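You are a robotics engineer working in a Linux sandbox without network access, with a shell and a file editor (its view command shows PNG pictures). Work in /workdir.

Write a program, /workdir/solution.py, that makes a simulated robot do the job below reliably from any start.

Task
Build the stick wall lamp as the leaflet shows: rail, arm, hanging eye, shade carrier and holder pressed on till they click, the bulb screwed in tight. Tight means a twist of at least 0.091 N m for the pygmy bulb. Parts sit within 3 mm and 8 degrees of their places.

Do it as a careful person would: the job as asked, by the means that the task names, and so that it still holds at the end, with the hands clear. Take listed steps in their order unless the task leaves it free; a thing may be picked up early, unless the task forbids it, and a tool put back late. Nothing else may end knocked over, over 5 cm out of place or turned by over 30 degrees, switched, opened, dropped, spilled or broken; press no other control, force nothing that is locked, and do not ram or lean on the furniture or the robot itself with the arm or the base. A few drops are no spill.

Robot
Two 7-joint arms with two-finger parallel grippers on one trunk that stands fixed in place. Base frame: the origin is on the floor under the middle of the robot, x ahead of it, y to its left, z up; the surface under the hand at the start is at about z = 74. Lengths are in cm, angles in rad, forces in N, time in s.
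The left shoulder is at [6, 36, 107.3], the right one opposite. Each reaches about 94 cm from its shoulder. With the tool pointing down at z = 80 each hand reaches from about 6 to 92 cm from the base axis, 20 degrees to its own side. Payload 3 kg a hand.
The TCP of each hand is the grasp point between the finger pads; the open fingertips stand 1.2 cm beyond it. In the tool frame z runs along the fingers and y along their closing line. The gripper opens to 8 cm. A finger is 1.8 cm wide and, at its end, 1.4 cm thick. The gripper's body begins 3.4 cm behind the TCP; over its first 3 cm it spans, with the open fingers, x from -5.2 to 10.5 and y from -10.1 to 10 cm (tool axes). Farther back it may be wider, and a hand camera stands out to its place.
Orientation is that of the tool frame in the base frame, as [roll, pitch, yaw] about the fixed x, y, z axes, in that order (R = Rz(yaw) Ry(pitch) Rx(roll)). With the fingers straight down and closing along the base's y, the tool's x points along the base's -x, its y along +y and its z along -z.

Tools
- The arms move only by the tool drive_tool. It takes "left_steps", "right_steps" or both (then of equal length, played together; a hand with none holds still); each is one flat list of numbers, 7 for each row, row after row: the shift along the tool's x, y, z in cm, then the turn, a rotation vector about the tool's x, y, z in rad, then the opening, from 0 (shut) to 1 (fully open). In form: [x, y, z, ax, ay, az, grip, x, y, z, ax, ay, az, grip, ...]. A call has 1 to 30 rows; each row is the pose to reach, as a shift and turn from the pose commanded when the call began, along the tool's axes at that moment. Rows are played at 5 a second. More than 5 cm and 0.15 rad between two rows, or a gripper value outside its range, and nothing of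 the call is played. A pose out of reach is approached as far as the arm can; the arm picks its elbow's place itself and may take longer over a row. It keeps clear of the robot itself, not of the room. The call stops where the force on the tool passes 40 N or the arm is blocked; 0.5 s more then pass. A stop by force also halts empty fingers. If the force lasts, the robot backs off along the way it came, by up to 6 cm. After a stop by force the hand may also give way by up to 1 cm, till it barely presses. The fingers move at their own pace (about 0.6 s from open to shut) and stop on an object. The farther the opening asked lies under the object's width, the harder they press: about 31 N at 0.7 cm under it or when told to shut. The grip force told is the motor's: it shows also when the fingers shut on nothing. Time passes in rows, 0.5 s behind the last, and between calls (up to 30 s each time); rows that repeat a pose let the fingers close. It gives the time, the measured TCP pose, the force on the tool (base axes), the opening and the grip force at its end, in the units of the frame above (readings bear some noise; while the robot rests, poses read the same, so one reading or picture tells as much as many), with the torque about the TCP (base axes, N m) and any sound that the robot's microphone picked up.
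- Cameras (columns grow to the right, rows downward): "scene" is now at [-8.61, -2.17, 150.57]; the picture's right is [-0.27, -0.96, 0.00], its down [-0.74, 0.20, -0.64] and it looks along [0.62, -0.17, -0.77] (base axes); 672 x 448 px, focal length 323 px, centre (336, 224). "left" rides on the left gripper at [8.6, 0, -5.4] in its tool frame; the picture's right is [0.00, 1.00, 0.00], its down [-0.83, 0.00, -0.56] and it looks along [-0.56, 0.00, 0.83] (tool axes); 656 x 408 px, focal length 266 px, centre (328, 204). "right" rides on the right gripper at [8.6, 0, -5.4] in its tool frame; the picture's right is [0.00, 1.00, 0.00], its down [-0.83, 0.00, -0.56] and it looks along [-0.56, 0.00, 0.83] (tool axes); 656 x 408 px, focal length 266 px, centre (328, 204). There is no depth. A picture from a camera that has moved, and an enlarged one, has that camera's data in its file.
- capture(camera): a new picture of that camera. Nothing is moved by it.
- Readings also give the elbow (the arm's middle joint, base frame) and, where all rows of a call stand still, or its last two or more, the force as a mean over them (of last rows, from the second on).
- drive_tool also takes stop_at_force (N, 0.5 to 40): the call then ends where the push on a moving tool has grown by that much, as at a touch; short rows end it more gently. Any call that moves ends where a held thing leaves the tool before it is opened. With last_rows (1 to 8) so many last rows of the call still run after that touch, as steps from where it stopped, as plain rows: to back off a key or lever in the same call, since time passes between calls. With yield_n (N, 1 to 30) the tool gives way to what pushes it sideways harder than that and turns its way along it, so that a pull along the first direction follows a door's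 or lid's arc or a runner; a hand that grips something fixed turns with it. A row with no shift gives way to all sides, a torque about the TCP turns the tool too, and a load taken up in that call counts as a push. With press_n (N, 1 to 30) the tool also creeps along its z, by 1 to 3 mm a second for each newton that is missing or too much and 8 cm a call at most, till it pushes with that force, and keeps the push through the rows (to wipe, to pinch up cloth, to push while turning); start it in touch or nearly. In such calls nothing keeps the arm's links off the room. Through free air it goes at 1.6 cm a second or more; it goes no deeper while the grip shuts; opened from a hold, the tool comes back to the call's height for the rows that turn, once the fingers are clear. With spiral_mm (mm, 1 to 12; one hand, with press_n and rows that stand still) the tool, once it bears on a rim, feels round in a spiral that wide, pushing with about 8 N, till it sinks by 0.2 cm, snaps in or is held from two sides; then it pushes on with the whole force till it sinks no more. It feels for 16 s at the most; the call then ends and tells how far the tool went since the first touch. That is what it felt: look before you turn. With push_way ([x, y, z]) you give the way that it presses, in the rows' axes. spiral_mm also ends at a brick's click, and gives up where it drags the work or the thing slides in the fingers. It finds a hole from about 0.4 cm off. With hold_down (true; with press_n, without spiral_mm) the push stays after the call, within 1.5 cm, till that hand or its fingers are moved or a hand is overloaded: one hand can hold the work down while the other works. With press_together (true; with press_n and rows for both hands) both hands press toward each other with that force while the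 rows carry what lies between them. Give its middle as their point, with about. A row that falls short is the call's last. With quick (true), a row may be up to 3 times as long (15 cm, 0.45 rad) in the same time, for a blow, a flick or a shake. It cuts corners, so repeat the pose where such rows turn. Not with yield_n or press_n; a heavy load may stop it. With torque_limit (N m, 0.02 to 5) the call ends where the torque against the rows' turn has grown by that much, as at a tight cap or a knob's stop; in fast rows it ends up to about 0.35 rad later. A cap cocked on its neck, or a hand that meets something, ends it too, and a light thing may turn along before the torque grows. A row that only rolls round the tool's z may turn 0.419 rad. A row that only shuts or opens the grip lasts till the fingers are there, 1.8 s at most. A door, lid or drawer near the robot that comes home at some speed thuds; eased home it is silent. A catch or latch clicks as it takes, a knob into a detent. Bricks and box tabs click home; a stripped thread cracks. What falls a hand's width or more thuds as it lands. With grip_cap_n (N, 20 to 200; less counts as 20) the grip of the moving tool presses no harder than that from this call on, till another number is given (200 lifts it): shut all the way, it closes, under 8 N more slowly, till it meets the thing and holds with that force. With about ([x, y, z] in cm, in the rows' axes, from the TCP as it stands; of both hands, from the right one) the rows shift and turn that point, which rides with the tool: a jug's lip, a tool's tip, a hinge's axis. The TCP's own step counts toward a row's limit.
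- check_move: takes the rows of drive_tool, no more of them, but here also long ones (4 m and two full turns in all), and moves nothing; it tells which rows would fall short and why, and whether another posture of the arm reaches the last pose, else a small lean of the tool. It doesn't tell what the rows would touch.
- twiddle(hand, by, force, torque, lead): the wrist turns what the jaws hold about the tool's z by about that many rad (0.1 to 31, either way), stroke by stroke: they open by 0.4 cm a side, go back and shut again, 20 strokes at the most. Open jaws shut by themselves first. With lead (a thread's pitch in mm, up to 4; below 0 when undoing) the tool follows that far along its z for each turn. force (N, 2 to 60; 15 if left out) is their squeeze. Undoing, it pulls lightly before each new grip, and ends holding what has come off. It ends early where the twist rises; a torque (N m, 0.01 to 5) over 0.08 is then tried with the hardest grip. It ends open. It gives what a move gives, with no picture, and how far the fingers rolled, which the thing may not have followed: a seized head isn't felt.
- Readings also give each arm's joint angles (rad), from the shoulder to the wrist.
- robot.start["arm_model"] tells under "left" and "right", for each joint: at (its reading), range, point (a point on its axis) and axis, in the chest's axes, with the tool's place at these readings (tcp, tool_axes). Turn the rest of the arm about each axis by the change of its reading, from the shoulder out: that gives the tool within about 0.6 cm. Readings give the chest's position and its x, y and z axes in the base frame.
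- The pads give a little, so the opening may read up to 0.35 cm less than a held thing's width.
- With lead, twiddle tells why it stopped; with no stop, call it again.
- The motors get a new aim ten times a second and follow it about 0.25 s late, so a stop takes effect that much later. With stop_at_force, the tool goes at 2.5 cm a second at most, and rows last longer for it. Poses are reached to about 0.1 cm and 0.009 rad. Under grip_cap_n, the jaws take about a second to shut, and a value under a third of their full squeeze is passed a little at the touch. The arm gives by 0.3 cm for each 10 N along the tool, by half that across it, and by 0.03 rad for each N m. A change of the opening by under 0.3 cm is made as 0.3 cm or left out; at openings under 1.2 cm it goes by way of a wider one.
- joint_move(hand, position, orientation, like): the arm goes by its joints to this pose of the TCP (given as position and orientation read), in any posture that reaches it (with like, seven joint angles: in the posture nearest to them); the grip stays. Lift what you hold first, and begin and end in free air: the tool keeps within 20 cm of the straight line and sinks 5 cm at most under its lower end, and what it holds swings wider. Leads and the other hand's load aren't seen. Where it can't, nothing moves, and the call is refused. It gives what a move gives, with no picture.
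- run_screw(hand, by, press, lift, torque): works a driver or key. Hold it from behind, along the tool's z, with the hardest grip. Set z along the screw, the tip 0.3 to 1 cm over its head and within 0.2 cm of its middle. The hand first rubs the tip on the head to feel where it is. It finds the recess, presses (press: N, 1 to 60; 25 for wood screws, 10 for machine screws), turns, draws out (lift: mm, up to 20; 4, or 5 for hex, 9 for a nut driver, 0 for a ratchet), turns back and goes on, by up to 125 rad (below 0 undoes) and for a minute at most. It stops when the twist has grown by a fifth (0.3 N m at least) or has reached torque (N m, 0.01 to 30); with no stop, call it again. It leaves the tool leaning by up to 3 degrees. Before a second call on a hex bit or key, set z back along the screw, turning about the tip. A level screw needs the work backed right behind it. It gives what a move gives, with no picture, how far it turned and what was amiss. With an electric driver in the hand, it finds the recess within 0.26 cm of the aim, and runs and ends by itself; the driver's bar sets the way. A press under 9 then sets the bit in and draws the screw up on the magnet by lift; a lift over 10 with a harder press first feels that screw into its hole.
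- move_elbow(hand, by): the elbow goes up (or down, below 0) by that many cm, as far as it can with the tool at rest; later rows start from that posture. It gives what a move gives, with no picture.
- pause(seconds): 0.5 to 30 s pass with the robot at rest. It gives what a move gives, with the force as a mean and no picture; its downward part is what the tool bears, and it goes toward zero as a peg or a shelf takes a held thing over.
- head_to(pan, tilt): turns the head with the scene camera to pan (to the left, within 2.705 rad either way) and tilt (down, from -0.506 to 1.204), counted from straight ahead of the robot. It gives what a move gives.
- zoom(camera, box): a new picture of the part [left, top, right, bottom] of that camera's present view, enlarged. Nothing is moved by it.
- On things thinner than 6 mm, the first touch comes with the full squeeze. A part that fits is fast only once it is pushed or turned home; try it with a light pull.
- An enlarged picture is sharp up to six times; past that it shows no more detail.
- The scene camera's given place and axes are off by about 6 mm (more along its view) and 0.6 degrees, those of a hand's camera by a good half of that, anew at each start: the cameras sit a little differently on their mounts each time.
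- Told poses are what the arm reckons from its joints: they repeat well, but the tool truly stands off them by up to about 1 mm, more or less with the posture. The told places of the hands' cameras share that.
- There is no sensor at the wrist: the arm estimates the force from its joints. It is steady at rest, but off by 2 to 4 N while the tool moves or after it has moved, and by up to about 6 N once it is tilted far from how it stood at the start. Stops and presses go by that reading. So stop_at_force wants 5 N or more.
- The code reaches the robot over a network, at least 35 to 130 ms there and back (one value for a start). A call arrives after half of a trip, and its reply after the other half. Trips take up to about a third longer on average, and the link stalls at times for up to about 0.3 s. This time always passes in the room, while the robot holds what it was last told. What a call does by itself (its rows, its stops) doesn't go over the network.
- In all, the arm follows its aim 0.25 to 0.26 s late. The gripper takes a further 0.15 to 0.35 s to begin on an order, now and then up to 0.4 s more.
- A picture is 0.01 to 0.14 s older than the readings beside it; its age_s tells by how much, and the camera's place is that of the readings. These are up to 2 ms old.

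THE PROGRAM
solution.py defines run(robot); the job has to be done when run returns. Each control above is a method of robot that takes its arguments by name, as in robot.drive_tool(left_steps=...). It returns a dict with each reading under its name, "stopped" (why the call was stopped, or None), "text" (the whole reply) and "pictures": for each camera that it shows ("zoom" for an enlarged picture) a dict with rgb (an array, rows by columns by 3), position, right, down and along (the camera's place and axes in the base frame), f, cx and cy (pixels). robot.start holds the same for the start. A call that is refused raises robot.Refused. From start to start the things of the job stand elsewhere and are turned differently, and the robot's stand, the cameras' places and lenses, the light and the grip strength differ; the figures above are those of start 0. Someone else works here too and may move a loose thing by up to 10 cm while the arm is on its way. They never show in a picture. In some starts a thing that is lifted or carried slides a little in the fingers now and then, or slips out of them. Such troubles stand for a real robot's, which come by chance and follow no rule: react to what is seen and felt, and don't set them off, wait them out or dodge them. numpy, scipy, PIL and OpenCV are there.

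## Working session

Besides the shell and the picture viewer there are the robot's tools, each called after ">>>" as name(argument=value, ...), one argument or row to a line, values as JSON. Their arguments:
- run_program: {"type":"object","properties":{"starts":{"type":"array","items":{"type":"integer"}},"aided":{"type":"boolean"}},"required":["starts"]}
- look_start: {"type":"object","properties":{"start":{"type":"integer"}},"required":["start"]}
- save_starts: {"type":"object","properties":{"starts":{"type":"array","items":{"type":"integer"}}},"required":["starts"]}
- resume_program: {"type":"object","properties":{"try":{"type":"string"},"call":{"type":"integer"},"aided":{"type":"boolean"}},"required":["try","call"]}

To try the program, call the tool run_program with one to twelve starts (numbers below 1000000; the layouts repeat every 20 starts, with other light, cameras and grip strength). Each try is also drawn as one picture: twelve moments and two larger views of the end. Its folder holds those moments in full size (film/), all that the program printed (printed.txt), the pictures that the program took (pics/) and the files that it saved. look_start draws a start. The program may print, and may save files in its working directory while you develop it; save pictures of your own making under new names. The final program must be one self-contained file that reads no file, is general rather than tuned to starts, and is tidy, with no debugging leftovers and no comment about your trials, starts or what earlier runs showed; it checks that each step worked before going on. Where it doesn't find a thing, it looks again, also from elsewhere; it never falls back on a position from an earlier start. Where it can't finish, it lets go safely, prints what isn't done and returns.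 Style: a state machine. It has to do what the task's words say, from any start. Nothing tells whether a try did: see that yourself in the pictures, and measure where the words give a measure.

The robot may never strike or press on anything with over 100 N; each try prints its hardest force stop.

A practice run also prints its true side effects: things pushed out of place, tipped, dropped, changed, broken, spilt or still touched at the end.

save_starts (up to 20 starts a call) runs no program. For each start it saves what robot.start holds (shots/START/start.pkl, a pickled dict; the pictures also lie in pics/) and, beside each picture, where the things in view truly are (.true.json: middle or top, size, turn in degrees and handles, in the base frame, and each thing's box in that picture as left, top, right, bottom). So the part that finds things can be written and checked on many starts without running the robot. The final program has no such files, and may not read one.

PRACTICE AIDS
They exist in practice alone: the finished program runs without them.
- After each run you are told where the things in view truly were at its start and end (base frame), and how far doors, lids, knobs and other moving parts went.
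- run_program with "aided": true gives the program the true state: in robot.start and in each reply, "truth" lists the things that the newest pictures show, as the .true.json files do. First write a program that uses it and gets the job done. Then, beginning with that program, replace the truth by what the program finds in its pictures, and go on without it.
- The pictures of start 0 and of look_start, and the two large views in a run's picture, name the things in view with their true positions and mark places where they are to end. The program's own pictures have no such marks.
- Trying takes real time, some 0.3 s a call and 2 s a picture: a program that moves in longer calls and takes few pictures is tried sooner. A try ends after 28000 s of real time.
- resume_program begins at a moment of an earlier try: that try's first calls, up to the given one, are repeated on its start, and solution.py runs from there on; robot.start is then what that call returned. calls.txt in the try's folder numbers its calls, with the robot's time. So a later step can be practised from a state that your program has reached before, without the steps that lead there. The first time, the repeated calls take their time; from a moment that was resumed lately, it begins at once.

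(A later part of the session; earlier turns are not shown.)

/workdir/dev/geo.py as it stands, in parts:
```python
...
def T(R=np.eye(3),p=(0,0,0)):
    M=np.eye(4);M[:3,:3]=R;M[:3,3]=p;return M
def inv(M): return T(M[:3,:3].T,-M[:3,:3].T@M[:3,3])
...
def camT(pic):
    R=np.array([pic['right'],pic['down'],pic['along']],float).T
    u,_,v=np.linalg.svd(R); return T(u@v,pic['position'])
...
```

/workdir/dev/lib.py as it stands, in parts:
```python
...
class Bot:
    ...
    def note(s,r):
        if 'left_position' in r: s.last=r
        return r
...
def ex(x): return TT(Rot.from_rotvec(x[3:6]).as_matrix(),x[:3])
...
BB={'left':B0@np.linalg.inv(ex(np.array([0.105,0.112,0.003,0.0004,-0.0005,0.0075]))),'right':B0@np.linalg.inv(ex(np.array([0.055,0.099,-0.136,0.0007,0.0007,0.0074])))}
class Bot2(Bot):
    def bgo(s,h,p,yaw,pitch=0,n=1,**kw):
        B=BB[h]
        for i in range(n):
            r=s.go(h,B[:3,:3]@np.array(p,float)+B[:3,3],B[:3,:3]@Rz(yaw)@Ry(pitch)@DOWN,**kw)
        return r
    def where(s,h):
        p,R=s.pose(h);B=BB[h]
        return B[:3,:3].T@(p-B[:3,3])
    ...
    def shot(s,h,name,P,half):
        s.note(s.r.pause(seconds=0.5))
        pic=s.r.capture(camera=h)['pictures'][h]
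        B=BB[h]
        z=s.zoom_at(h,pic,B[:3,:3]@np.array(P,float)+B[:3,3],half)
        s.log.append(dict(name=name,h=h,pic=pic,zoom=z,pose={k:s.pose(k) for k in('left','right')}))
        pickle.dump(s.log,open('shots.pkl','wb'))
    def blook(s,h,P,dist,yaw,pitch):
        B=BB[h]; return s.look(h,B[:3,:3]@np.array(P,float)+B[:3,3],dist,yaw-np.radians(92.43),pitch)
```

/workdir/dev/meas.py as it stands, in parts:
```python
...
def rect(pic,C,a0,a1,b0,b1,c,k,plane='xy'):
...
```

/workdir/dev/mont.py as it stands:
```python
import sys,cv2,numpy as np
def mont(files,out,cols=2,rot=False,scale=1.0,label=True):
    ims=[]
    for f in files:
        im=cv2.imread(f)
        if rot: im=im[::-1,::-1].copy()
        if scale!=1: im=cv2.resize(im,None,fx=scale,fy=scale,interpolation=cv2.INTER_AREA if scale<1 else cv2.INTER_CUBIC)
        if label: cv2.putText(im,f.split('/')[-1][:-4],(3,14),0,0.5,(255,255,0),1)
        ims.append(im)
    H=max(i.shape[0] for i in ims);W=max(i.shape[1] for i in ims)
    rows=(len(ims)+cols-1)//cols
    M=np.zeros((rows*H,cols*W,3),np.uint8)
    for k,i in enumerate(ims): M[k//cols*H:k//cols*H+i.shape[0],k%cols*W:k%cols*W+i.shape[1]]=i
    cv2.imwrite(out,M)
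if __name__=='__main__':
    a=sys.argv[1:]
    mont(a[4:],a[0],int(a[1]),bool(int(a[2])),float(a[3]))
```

View /workdir/v/a.png

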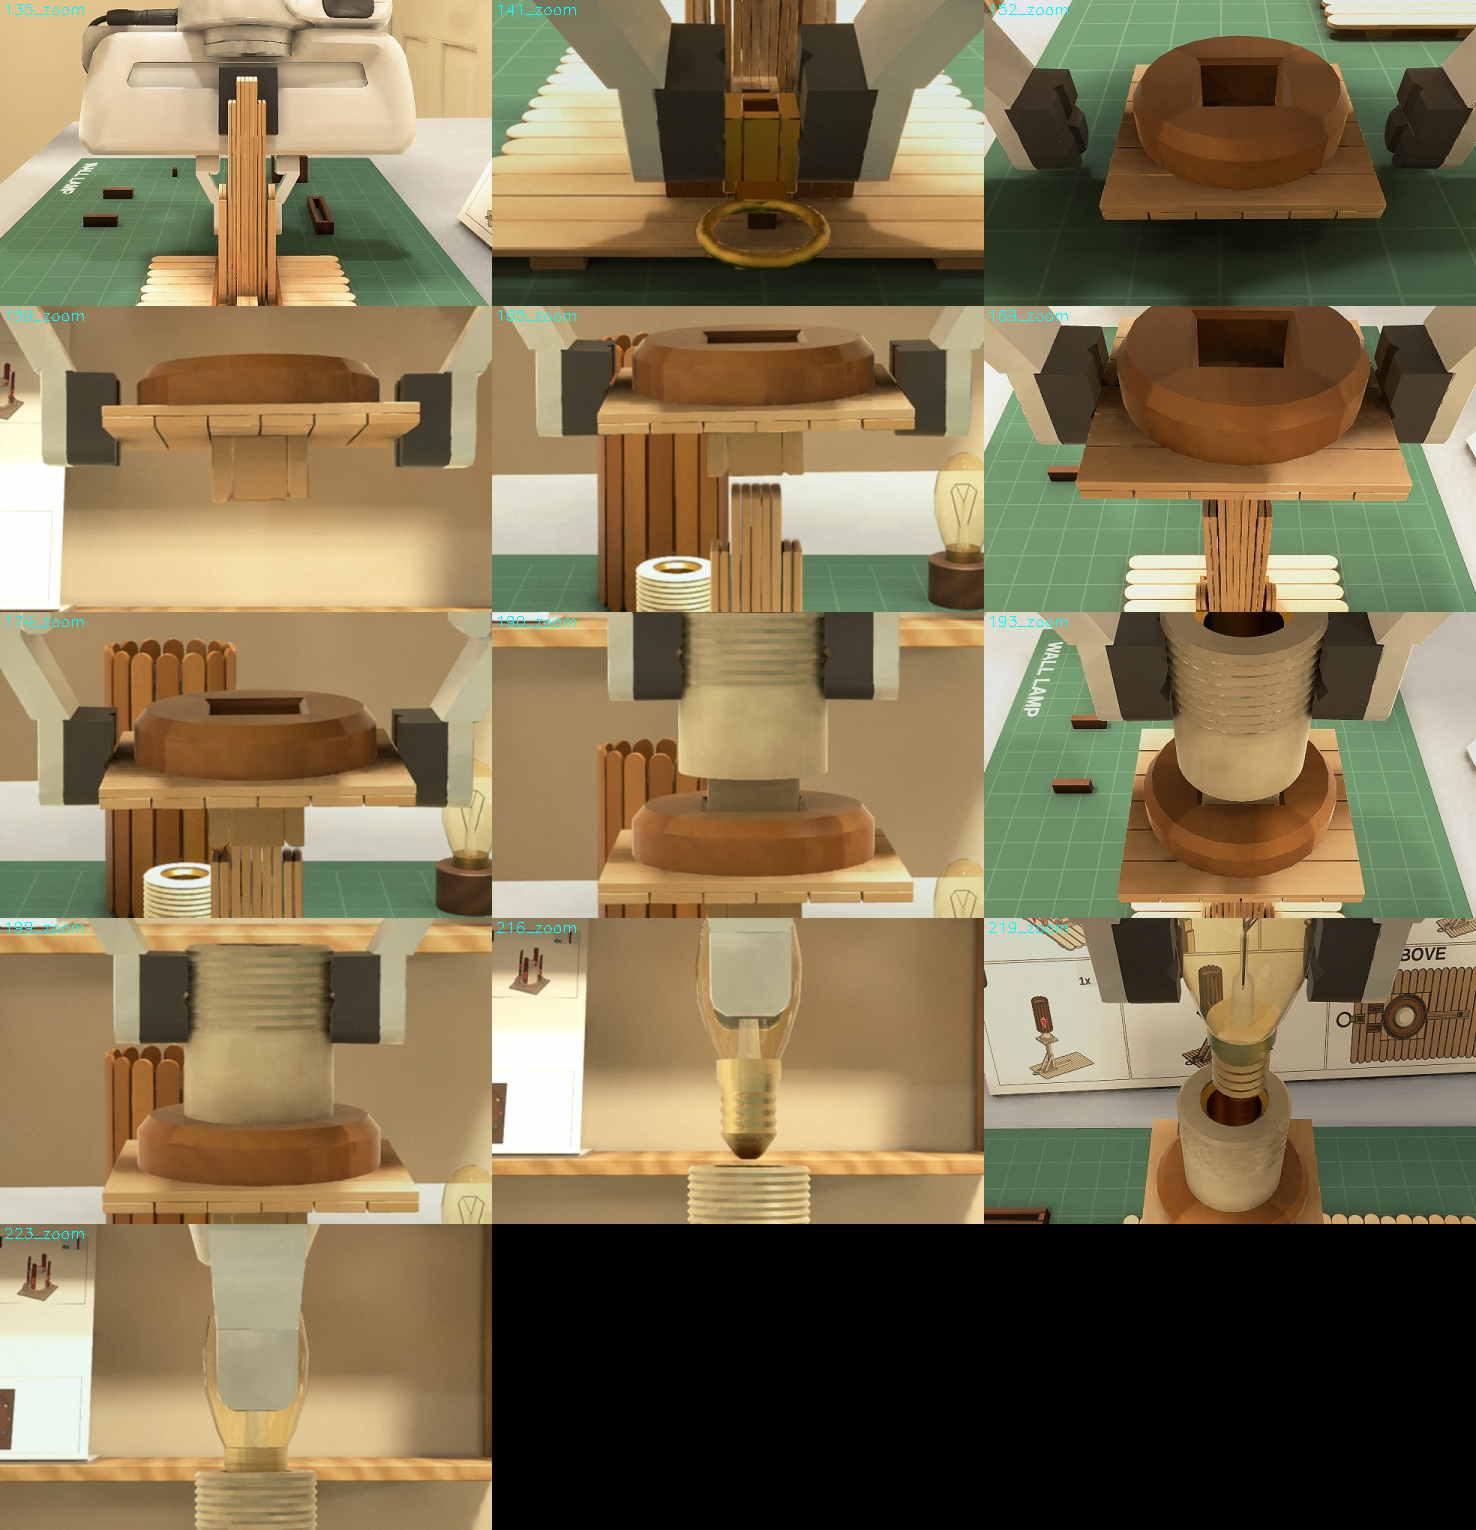

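```bash
cd /workdir; tail -3 runs/009_start0/calls.txt; cat > dev/e1.py <<'EOF'
def run(robot):
    b=Bot2(robot); b.grip['left']=0.3; b.grip['right']=0
    L='left';Rr='right'
    b.shot(L,'hand',[-4,2,25],17)
    for i in range(3):
        r=b.note(robot.twiddle(hand='right',by=8,force=15,torque=0.12,lead=2.8)); print(r['text'][-900:]); print(b.where(Rr))
        b.shot(L,'hand',[-4,2,17],9)
EOF
cat dev/lib.py dev/e1.py > solution.py
```

```text
191 210.2 s pause
192 210.3 s capture
193 210.4 s zoom
```

>>> resume_program(
  try="009_start0",
  call=193,
  aided=true,
)

```text
start 0: the program ran to its end; ended at 293 s after 15 calls; force stops 0; side effects: none; picture: runs/010_start0/film.png
truly, at the start (base frame, cm): slatted back plate middle [52.9, -13.6, 76.6], turned -92.0 degrees; triangle brace middle [52.2, 5.0, 79.1], turned -92.0 degrees; triangle brace middle [59.1, 4.7, 79.1], turned -92.0 degrees; drum shade middle [55.1, -43.2, 81.6], turned -92.0 degrees; notched rail middle [43.2, 7.4, 77.2], turned -92.0 degrees; forked arm middle [58.1, 15.2, 81.8], turned -92.0 degrees; hanging eye middle [47.7, 17.9, 76.5], turned -92.0 degrees; shade carrier middle [42.6, -32.1, 77.2], turned -92.0 degrees; ribbed bulb holder middle [54.5, -32.7, 78.1], turned -92.0 degrees; pygmy bulb middle [42.1, -42.6, 79.1], turned -92.0 degrees; green craft board middle [50.9, -13.5, 76.1], turned -92.0 degrees; stick wall lamp leaflet middle [81.0, -12.3, 87.3], turned -89.0 degrees
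truly, at the end (base frame, cm): slatted back plate middle [50.1, -6.8, 76.6], turned 123.0 degrees; triangle brace middle [54.4, -11.2, 79.7], turned 123.0 degrees; triangle brace middle [52.4, -12.5, 79.7], turned 123.0 degrees; drum shade middle [55.0, -43.2, 81.6], turned -92.0 degrees; notched rail middle [50.8, -7.8, 77.0], turned 123.0 degrees; forked arm middle [52.3, -10.1, 82.5], turned 122.0 degrees; hanging eye middle [56.2, -16.0, 77.2], turned 128.0 degrees; shade carrier middle [52.4, -10.1, 89.1], turned 120.0 degrees; ribbed bulb holder middle [52.5, -10.2, 91.7], turned 117.0 degrees; pygmy bulb middle [52.7, -10.2, 94.9], turned -63.0 degrees; green craft board middle [50.8, -13.5, 76.1], turned -92.0 degrees; stick wall lamp leaflet middle [81.0, -12.3, 87.3], turned -89.0 degrees
1]
left_finger_gap: 2.42
left_grasp_force: 0.0
left_joint angles: [0.065, 0.087, 0.22, 2.314, 1.199, 0.934, -2.192]
left_elbow: [16.6, 33.51, 138.09]
right_position: [52.97, -9.51, 96.15]
right_orientation: [-3.141, 0.0, -1.769]
right_force: [0.4, 1.2, 0.8]
right_mean force: [0.42, 1.2, 0.7]
right_torque: [-0.21, 0.05, 0.23]
right_finger_gap: 3.88
right_grasp_force: 0.1
right_joint angles: [-0.058, 0.138, 0.576, 2.227, -0.105, 0.801, -0.785]
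right_elbow: [17.39, -32.22, 137.62]
chest position: [-0.0, 0.0, 107.3]
chest axes: [[1.0, 0.0, 0.0], [0.0, 1.0, 0.0], [0.0, 0.0, 1.0]]
head pan, tilt: [-0.271, 0.871]
fingers rolled: 7.994
strokes: 4
[-4.005  1.984 20.118]
t: 277.9
left_position: [53.82, 10.78, 98.48]
left_orientation: [-3.14, 0.901, 1.531]
left_force: [0.7, -1.5, -1.4]
left_mean force: [0.68, -1.49, -1.38]
left_torque: [0.24, 0.19, -0.02]
left_finger_gap: 2.42
left_grasp_force: 0.1
left_joint angles: [0.065, 0.087, 0.22, 2.314, 1.199, 0.934, -2.192]
left_elbow: [16.6, 33.51, 138.09]
right_position: [53.04, -9.53, 96.14]
right_orientation: [3.14, 0.0, -1.59]
right_force: [-1.4, 1.1, 0.7]
right_mean force: [-1.42, 1.11, 0.58]
right_torque: [-0.22, 0.01, 0.02]
right_finger_gap: 3.88
right_grasp_force: 0.0
right_joint angles: [0.016, 0.134, 0.501, 2.222, -0.089, 0.803, -0.976]
right_elbow: [17.41, -31.9, 137.59]
chest position: [-0.0, 0.0, 107.3]
chest axes: [[1.0, 0.0, 0.0], [0.0, 1.0, 0.0], [0.0, 0.0, 1.0]]
head pan, tilt: [-0.271, 0.871]
fingers rolled: 3.403
strokes: 4
stopped: the twist at the wrist rose to the torque asked for
[-3.988  2.055 20.108]
t: 291.8
left_position: [53.82, 10.78, 98.49]
left_orientation: [-3.14, 0.901, 1.531]
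left_force: [0.7, -1.4, -1.3]
left_mean force: [0.66, -1.45, -1.35]
left_torque: [0.25, 0.19, -0.05]
left_finger_gap: 2.42
left_grasp_force: 0.0
left_joint angles: [0.065, 0.087, 0.22, 2.314, 1.199, 0.934, -2.192]
left_elbow: [16.6, 33.51, 138.09]
right_position: [52.98, -9.56, 96.19]
right_orientation: [3.135, -0.003, -1.737]
right_force: [0.2, 0.7, -1.9]
right_mean force: [0.13, 0.72, -1.95]
right_torque: [-0.1, 0.1, -0.07]
right_finger_gap: 3.88
right_grasp_force: 0.1
right_joint angles: [0.031, 0.134, 0.487, 2.22, -0.084, 0.812, -0.833]
right_elbow: [17.3, -31.79, 137.6]
chest position: [-0.0, 0.0, 107.3]
chest axes: [[1.0, 0.0, 0.0], [0.0, 1.0, 0.0], [0.0, 0.0, 1.0]]
head pan, tilt: [-0.271, 0.871]
fingers rolled: 0.052
strokes: 2
stopped: the twist at the wrist rose to the torque asked for
[-3.955  1.996 20.158]
```

```bash
cd /workdir; R=$(ls -d runs/* | tail -1); echo $R; grep -v -E '^(left_|chest|head|left joints|go |right_elbow)' $R/printed.txt | sed 's/: the force on the tool changed by as much.*as the tool got//'; python3 dev/mont.py v/a.png 2 1 1 $(ls $R/pics/*zoom.png | tail -4)
```

```text
runs/010_start0
t: 249.9
right_position: [52.97, -9.51, 96.15]
right_orientation: [-3.141, 0.0, -1.769]
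right_force: [0.4, 1.2, 0.8]
right_mean force: [0.42, 1.2, 0.7]
right_torque: [-0.21, 0.05, 0.23]
right_finger_gap: 3.88
right_grasp_force: 0.1
right_joint angles: [-0.058, 0.138, 0.576, 2.227, -0.105, 0.801, -0.785]
fingers rolled: 7.994
strokes: 4
[-4.005  1.984 20.118]
t: 277.9
right_position: [53.04, -9.53, 96.14]
right_orientation: [3.14, 0.0, -1.59]
right_force: [-1.4, 1.1, 0.7]
right_mean force: [-1.42, 1.11, 0.58]
right_torque: [-0.22, 0.01, 0.02]
right_finger_gap: 3.88
right_grasp_force: 0.0
right_joint angles: [0.016, 0.134, 0.501, 2.222, -0.089, 0.803, -0.976]
fingers rolled: 3.403
strokes: 4
stopped: the twist at the wrist rose to the torque asked for
[-3.988  2.055 20.108]
t: 291.8
right_position: [52.98, -9.56, 96.19]
right_orientation: [3.135, -0.003, -1.737]
right_force: [0.2, 0.7, -1.9]
right_mean force: [0.13, 0.72, -1.95]
right_torque: [-0.1, 0.1, -0.07]
right_finger_gap: 3.88
right_grasp_force: 0.1
right_joint angles: [0.031, 0.134, 0.487, 2.22, -0.084, 0.812, -0.833]
fingers rolled: 0.052
strokes: 2
stopped: the twist at the wrist rose to the torque asked for
[-3.955  1.996 20.158]
```

View /workdir/v/a.png

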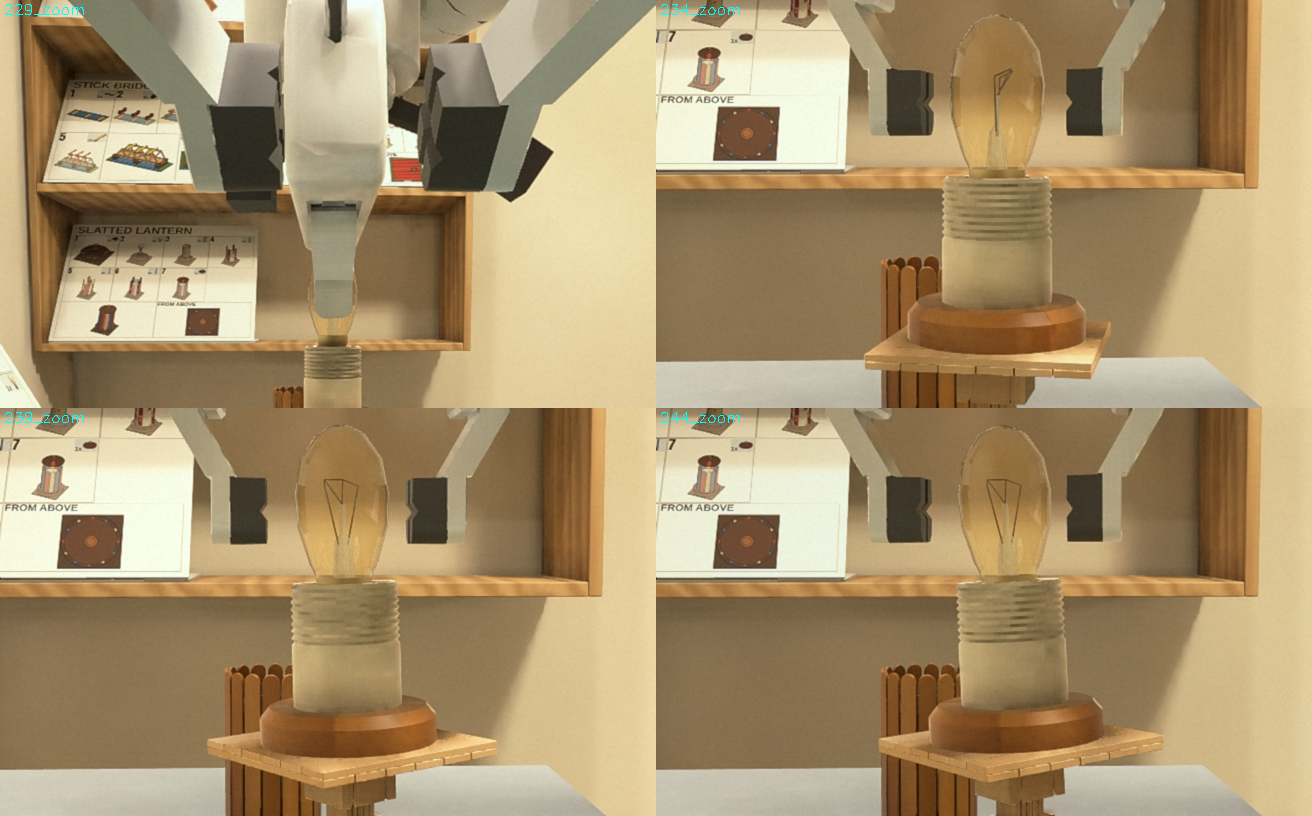

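```bash
cd /workdir; cat > dev/e1.py <<'EOF'
def run(robot):
    b=Bot2(robot)
    L='left';Rr='right'
    b.bgo(L,[-20,2,16],np.pi/2,grip=0.25,n=2)
    b.blook(Rr,[-20,2,24],50,np.pi,-0.97)
    b.shot(Rr,'side',[-20,2,28],28)
    b.shot(Rr,'side',[-20,2,21],14)
    b.bgo(L,[-20,2,16],0,n=2)
    b.shot(Rr,'back',[-20,2,28],28)
    b.shot(Rr,'back',[-20,2,18],6)
    b.bgo(L,[-20,2,16],np.pi/2,n=1)
    r=b.bgo(L,[-20,2,16],np.pi*0.95,n=2)
    b.shot(Rr,'front',[-20,2,28],28)
    r=robot.check_move(left_steps=[0,0,0,0,0,-1,0.25]); print(r)
EOF
cat dev/lib.py dev/e1.py > solution.py
```

```text
(no output)
```

>>> run_program(
  starts=[0],
  aided=true,
)

```text
start 0: the program ran to its end; ended at 24 s after 24 calls; force stops 0; side effects: none; picture: runs/011_start0/film.png
truly, at the start (base frame, cm): slatted back plate middle [52.9, -13.6, 76.6], turned -92.0 degrees; triangle brace middle [52.2, 5.0, 79.1], turned -92.0 degrees; triangle brace middle [59.1, 4.7, 79.1], turned -92.0 degrees; drum shade middle [55.1, -43.2, 81.6], turned -92.0 degrees; notched rail middle [43.2, 7.4, 77.2], turned -92.0 degrees; forked arm middle [58.1, 15.2, 81.8], turned -92.0 degrees; hanging eye middle [47.7, 17.9, 76.5], turned -92.0 degrees; shade carrier middle [42.6, -32.1, 77.2], turned -92.0 degrees; ribbed bulb holder middle [54.5, -32.7, 78.1], turned -92.0 degrees; pygmy bulb middle [42.1, -42.6, 79.1], turned -92.0 degrees; green craft board middle [50.9, -13.5, 76.1], turned -92.0 degrees; stick wall lamp leaflet middle [81.0, -12.3, 87.3], turned -89.0 degrees
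truly, at the end (base frame, cm): slatted back plate middle [52.9, -13.6, 76.6], turned -92.0 degrees; triangle brace middle [52.2, 5.0, 79.1], turned -92.0 degrees; triangle brace middle [59.1, 4.7, 79.1], turned -92.0 degrees; drum shade middle [55.1, -43.2, 81.6], turned -92.0 degrees; notched rail middle [43.2, 7.4, 77.2], turned -92.0 degrees; forked arm middle [58.1, 15.2, 81.8], turned -92.0 degrees; hanging eye middle [47.7, 17.9, 76.5], turned -92.0 degrees; shade carrier middle [42.6, -32.1, 77.2], turned -92.0 degrees; ribbed bulb holder middle [54.5, -32.7, 78.1], turned -92.0 degrees; pygmy bulb middle [42.1, -42.6, 79.1], turned -92.0 degrees; green craft board middle [50.9, -13.5, 76.1], turned -92.0 degrees; stick wall lamp leaflet middle [81.0, -12.3, 87.3], turned -89.0 degrees
04] [-0.002  0.005  0.002] F [0.5, -0.1, -0.4] gap 1.99 stop None t 12.7
go left [53.645  6.499 91.906] err [-0.015  0.001  0.004] [-0.002 -0.     0.011] F [0.1, -0.1, -0.7] gap 1.99 stop None t 18.7
go left [53.645  6.499 91.906] err [-0.005  0.021  0.034] [ 0.001 -0.004 -0.003] F [0.3, -0.3, 0.7] gap 1.99 stop None t 21.5
go left [53.645  6.499 91.906] err [-0.005  0.031 -0.066] [ 0.003  0.006 -0.007] F [0.0, -0.3, 1.2] gap 1.99 stop None t 22.3
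{'stopped': None, 'text': 'left hand would fall short: row 1 (row 1: joint 2, 7 at its end (1 is at the shoulder); short by 0.1 cm and 0.052 rad; another posture of the arm reaches the last pose)', 'left hand would fall short': 'row 1 (row 1: joint 2, 7 at its end (1 is at the shoulder); short by 0.1 cm and 0.052 rad; another posture of the arm reaches the last pose)', 'truth': [{'name': 'slatted back plate', 'centre': [52.9, -13.6, 76.6], 'size': [21.3, 11.3, 1.5], 'yaw': -92.0, 'tilt': 0, 'foot_top_z': [75.9, 77.4]}, {'name': 'triangle brace', 'centre': [52.2, 5.0, 79.1], 'size': [5.0, 0.4, 6.5], 'yaw': -92.0, 'tilt': 0, 'foot_top_z': [75.9, 82.4]}, {'name': 'triangle brace', 'centre': [59.1, 4.7, 79.1], 'size': [5.0, 0.4, 6.5], 'yaw': -92.0, 'tilt': 0, 'foot_top_z': [75.9, 82.4]}, {'name': 'drum shade', 'centre': [55.1, -43.2, 81.6], 'size': [5.6, 5.6, 11.4], 'yaw': -92.0, 'tilt': 0, 'foot_top_z': [75.9, 87.3]}, {'name': 'notched rail', 'centre': [43.2, 7.4, 77.2], 'size': [11.4, 1.0, 1.0], 'yaw': -92.0, 'tilt': 0, 'foot_top_z': [76.7, 77.6]}, {'name': 'forked arm', 'centre': [58.1, 15.2, 81.8], 'size': [1.0, 1.9, 11.8], 'yaw': -92.0, 'tilt': 0, 'foot_top_z': [75.9, 87.7]}, {'name': 'hanging eye', 'centre': [47.7, 17.9, 76.5], 'size': [3.7, 2.0, 1.2], 'yaw': -92.0, 'tilt': 0, 'foot_top_z': [75.9, 77.1]}, {'name': 'shade carrier', 'centre': [42.6, -32.1, 77.2], 'size': [5.8, 5.8, 2.6], 'yaw': -92.0, 'tilt': 0, 'foot_top_z': [75.9, 78.5]}, {'name': 'ribbed bulb holder', 'centre': [54.5, -32.7, 78.1], 'size': [3.0, 3.0, 4.3], 'yaw': -92.0, 'tilt': 0, 'foot_top_z': [76.0, 80.3]}, {'name': 'pygmy bulb', 'centre': [42.1, -42.6, 79.1], 'size': [2.6, 2.6, 6.4], 'yaw': -92.0, 'tilt': 0, 'foot_top_z': [75.9, 82.3]}, {'name': 'green craft board', 'centre': [50.9, -13.5, 76.1], 'size':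 [74.0, 30.0, 4.3], 'yaw': -92.0, 'tilt': 0, 'foot_top_z': [74.0, 78.3]}, {'name': 'stick wall lamp leaflet', 'centre': [81.0, -12.3, 87.3], 'size': [42.0, 19.3, 26.5], 'yaw': -89.0, 'tilt': 0, 'foot_top_z': [74.0, 100.5]}], 'pictures': {}}
```

```bash
cd /workdir/dev; tail -1 ../runs/011_start0/printed.txt | cut -c1-700; cat > t8.py <<'EOF'
from meas import *
exec(open('lib.py').read())
E={'left':ex(np.array([0.481,0.082,0.215,-0.153/57.3,-0.201/57.3,0.06/57.3])),'right':ex(np.array([0.235,-0.053,0.33,0.143/57.3,0.071/57.3,0.106/57.3]))}
def row(ims):
    H=max(i.shape[0] for i in ims)
    return np.hstack([np.pad(i,((0,H-i.shape[0]),(0,4),(0,0))) for i in ims])
def put(ims,name):
    W=max(i.shape[1] for i in ims)
    cv2.imwrite('../v/'+name,np.vstack([np.pad(i,((0,4),(0,W-i.shape[1]),(0,0))) for i in ims])[...,::-1])
def camB(s): return inv(BB[s['h']])@camT(s['zoom'])@E[s['h']]
if __name__=='__main__':
    S=pickle.load(open('../runs/011_start0/shots.pkl','rb'))
    def Rt(i,*a,**k):
        s=S[i]; p,R=s['pose']['left']; Tl=inv(BB['left'])@T(R,p)@T(np.diag([1,-1,-1.]))
        return rect(s['zoom'],inv(Tl)@camB(s),*a,**k)
    put([row([Rt(0,-14,14,-2,29,0,22,plane='xz'),Rt(2,-14,14,-2,29,0,22,plane='yz')]),row([Rt(4,-14,14,-2,18,8,22,plane='yz'),Rt(3,-5,5,-2,5,-0.9,62,plane='yz')])],'a.png')
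    S=pickle.load(open('../runs/009_start0/shots.pkl','rb'))
    for i,s in enumerate(S): print(i,s['name'],s['h'],inv(BB['right'])[:3]@np.r_[s['pose']['right'][0],1])
    def R(i,*a,**k): return rect(S[i]['zoom'],camB(S[i]),*a,**k)
    put([row([R(4,0,4,19.5,23.5,-4.9,100,plane='yz'),R(5,0,4,10.5,14.5,-4.5,100,plane='yz'),R(7,0,4,10.5,14.5,-4.9,100,plane='yz')]),row([R(8,0,4,13,19,-4.9,100,plane='yz'),R(10,0,4,13,19,-4,100,plane='yz'),R(11,0,4,17,23,-4,100,plane='yz')])],'b.png')
EOF
python3 t8.py
```

```text
{'stopped': None, 'text': 'left hand would fall short: row 1 (row 1: joint 2, 7 at its end (1 is at the shoulder); short by 0.1 cm and 0.052 rad; another posture of the arm reaches the last pose)', 'left hand would fall short': 'row 1 (row 1: joint 2, 7 at its end (1 is at the shoulder); short by 0.1 cm and 0.052 rad; another posture of the arm reaches the last pose)', 'truth': [{'name': 'slatted back plate', 'centre': [52.9, -13.6, 76.6], 'size': [21.3, 11.3, 1.5], 'yaw': -92.0, 'tilt': 0, 'foot_top_z': [75.9, 77.4]}, {'name': 'triangle brace', 'centre': [52.2, 5.0, 79.1], 'size': [5.0, 0.4, 6.5], 'yaw': -92.0, 'tilt': 0, 'foot_top_z': [75.9, 82.4]}, {'name': 'triangle brace', 'centre': [59
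0 eye over left [17.334  1.977 19.763]
1 eye over right [17.334  1.977 19.763]
2 eye in left [17.334  1.977 19.763]
3 carrier pre right [19.055 -7.496  1.855]
4 carrier held left [-3.938  2.096 22.128]
5 carrier over left [-3.951  2.05  14.788]
6 carrier over right [-3.951  2.05  14.778]
7 carrier in left [-4.037  2.158 13.538]
8 holder over left [-3.928  2.029 17.638]
9 holder over right [-3.928  2.029 17.638]
10 holder in left [-4.03   2.056 16.908]
11 bulb over left [-3.925  2.016 22.368]
12 bulb over right [-3.925  2.016 22.368]
13 bulb in left [-3.937  2.037 20.358]
```

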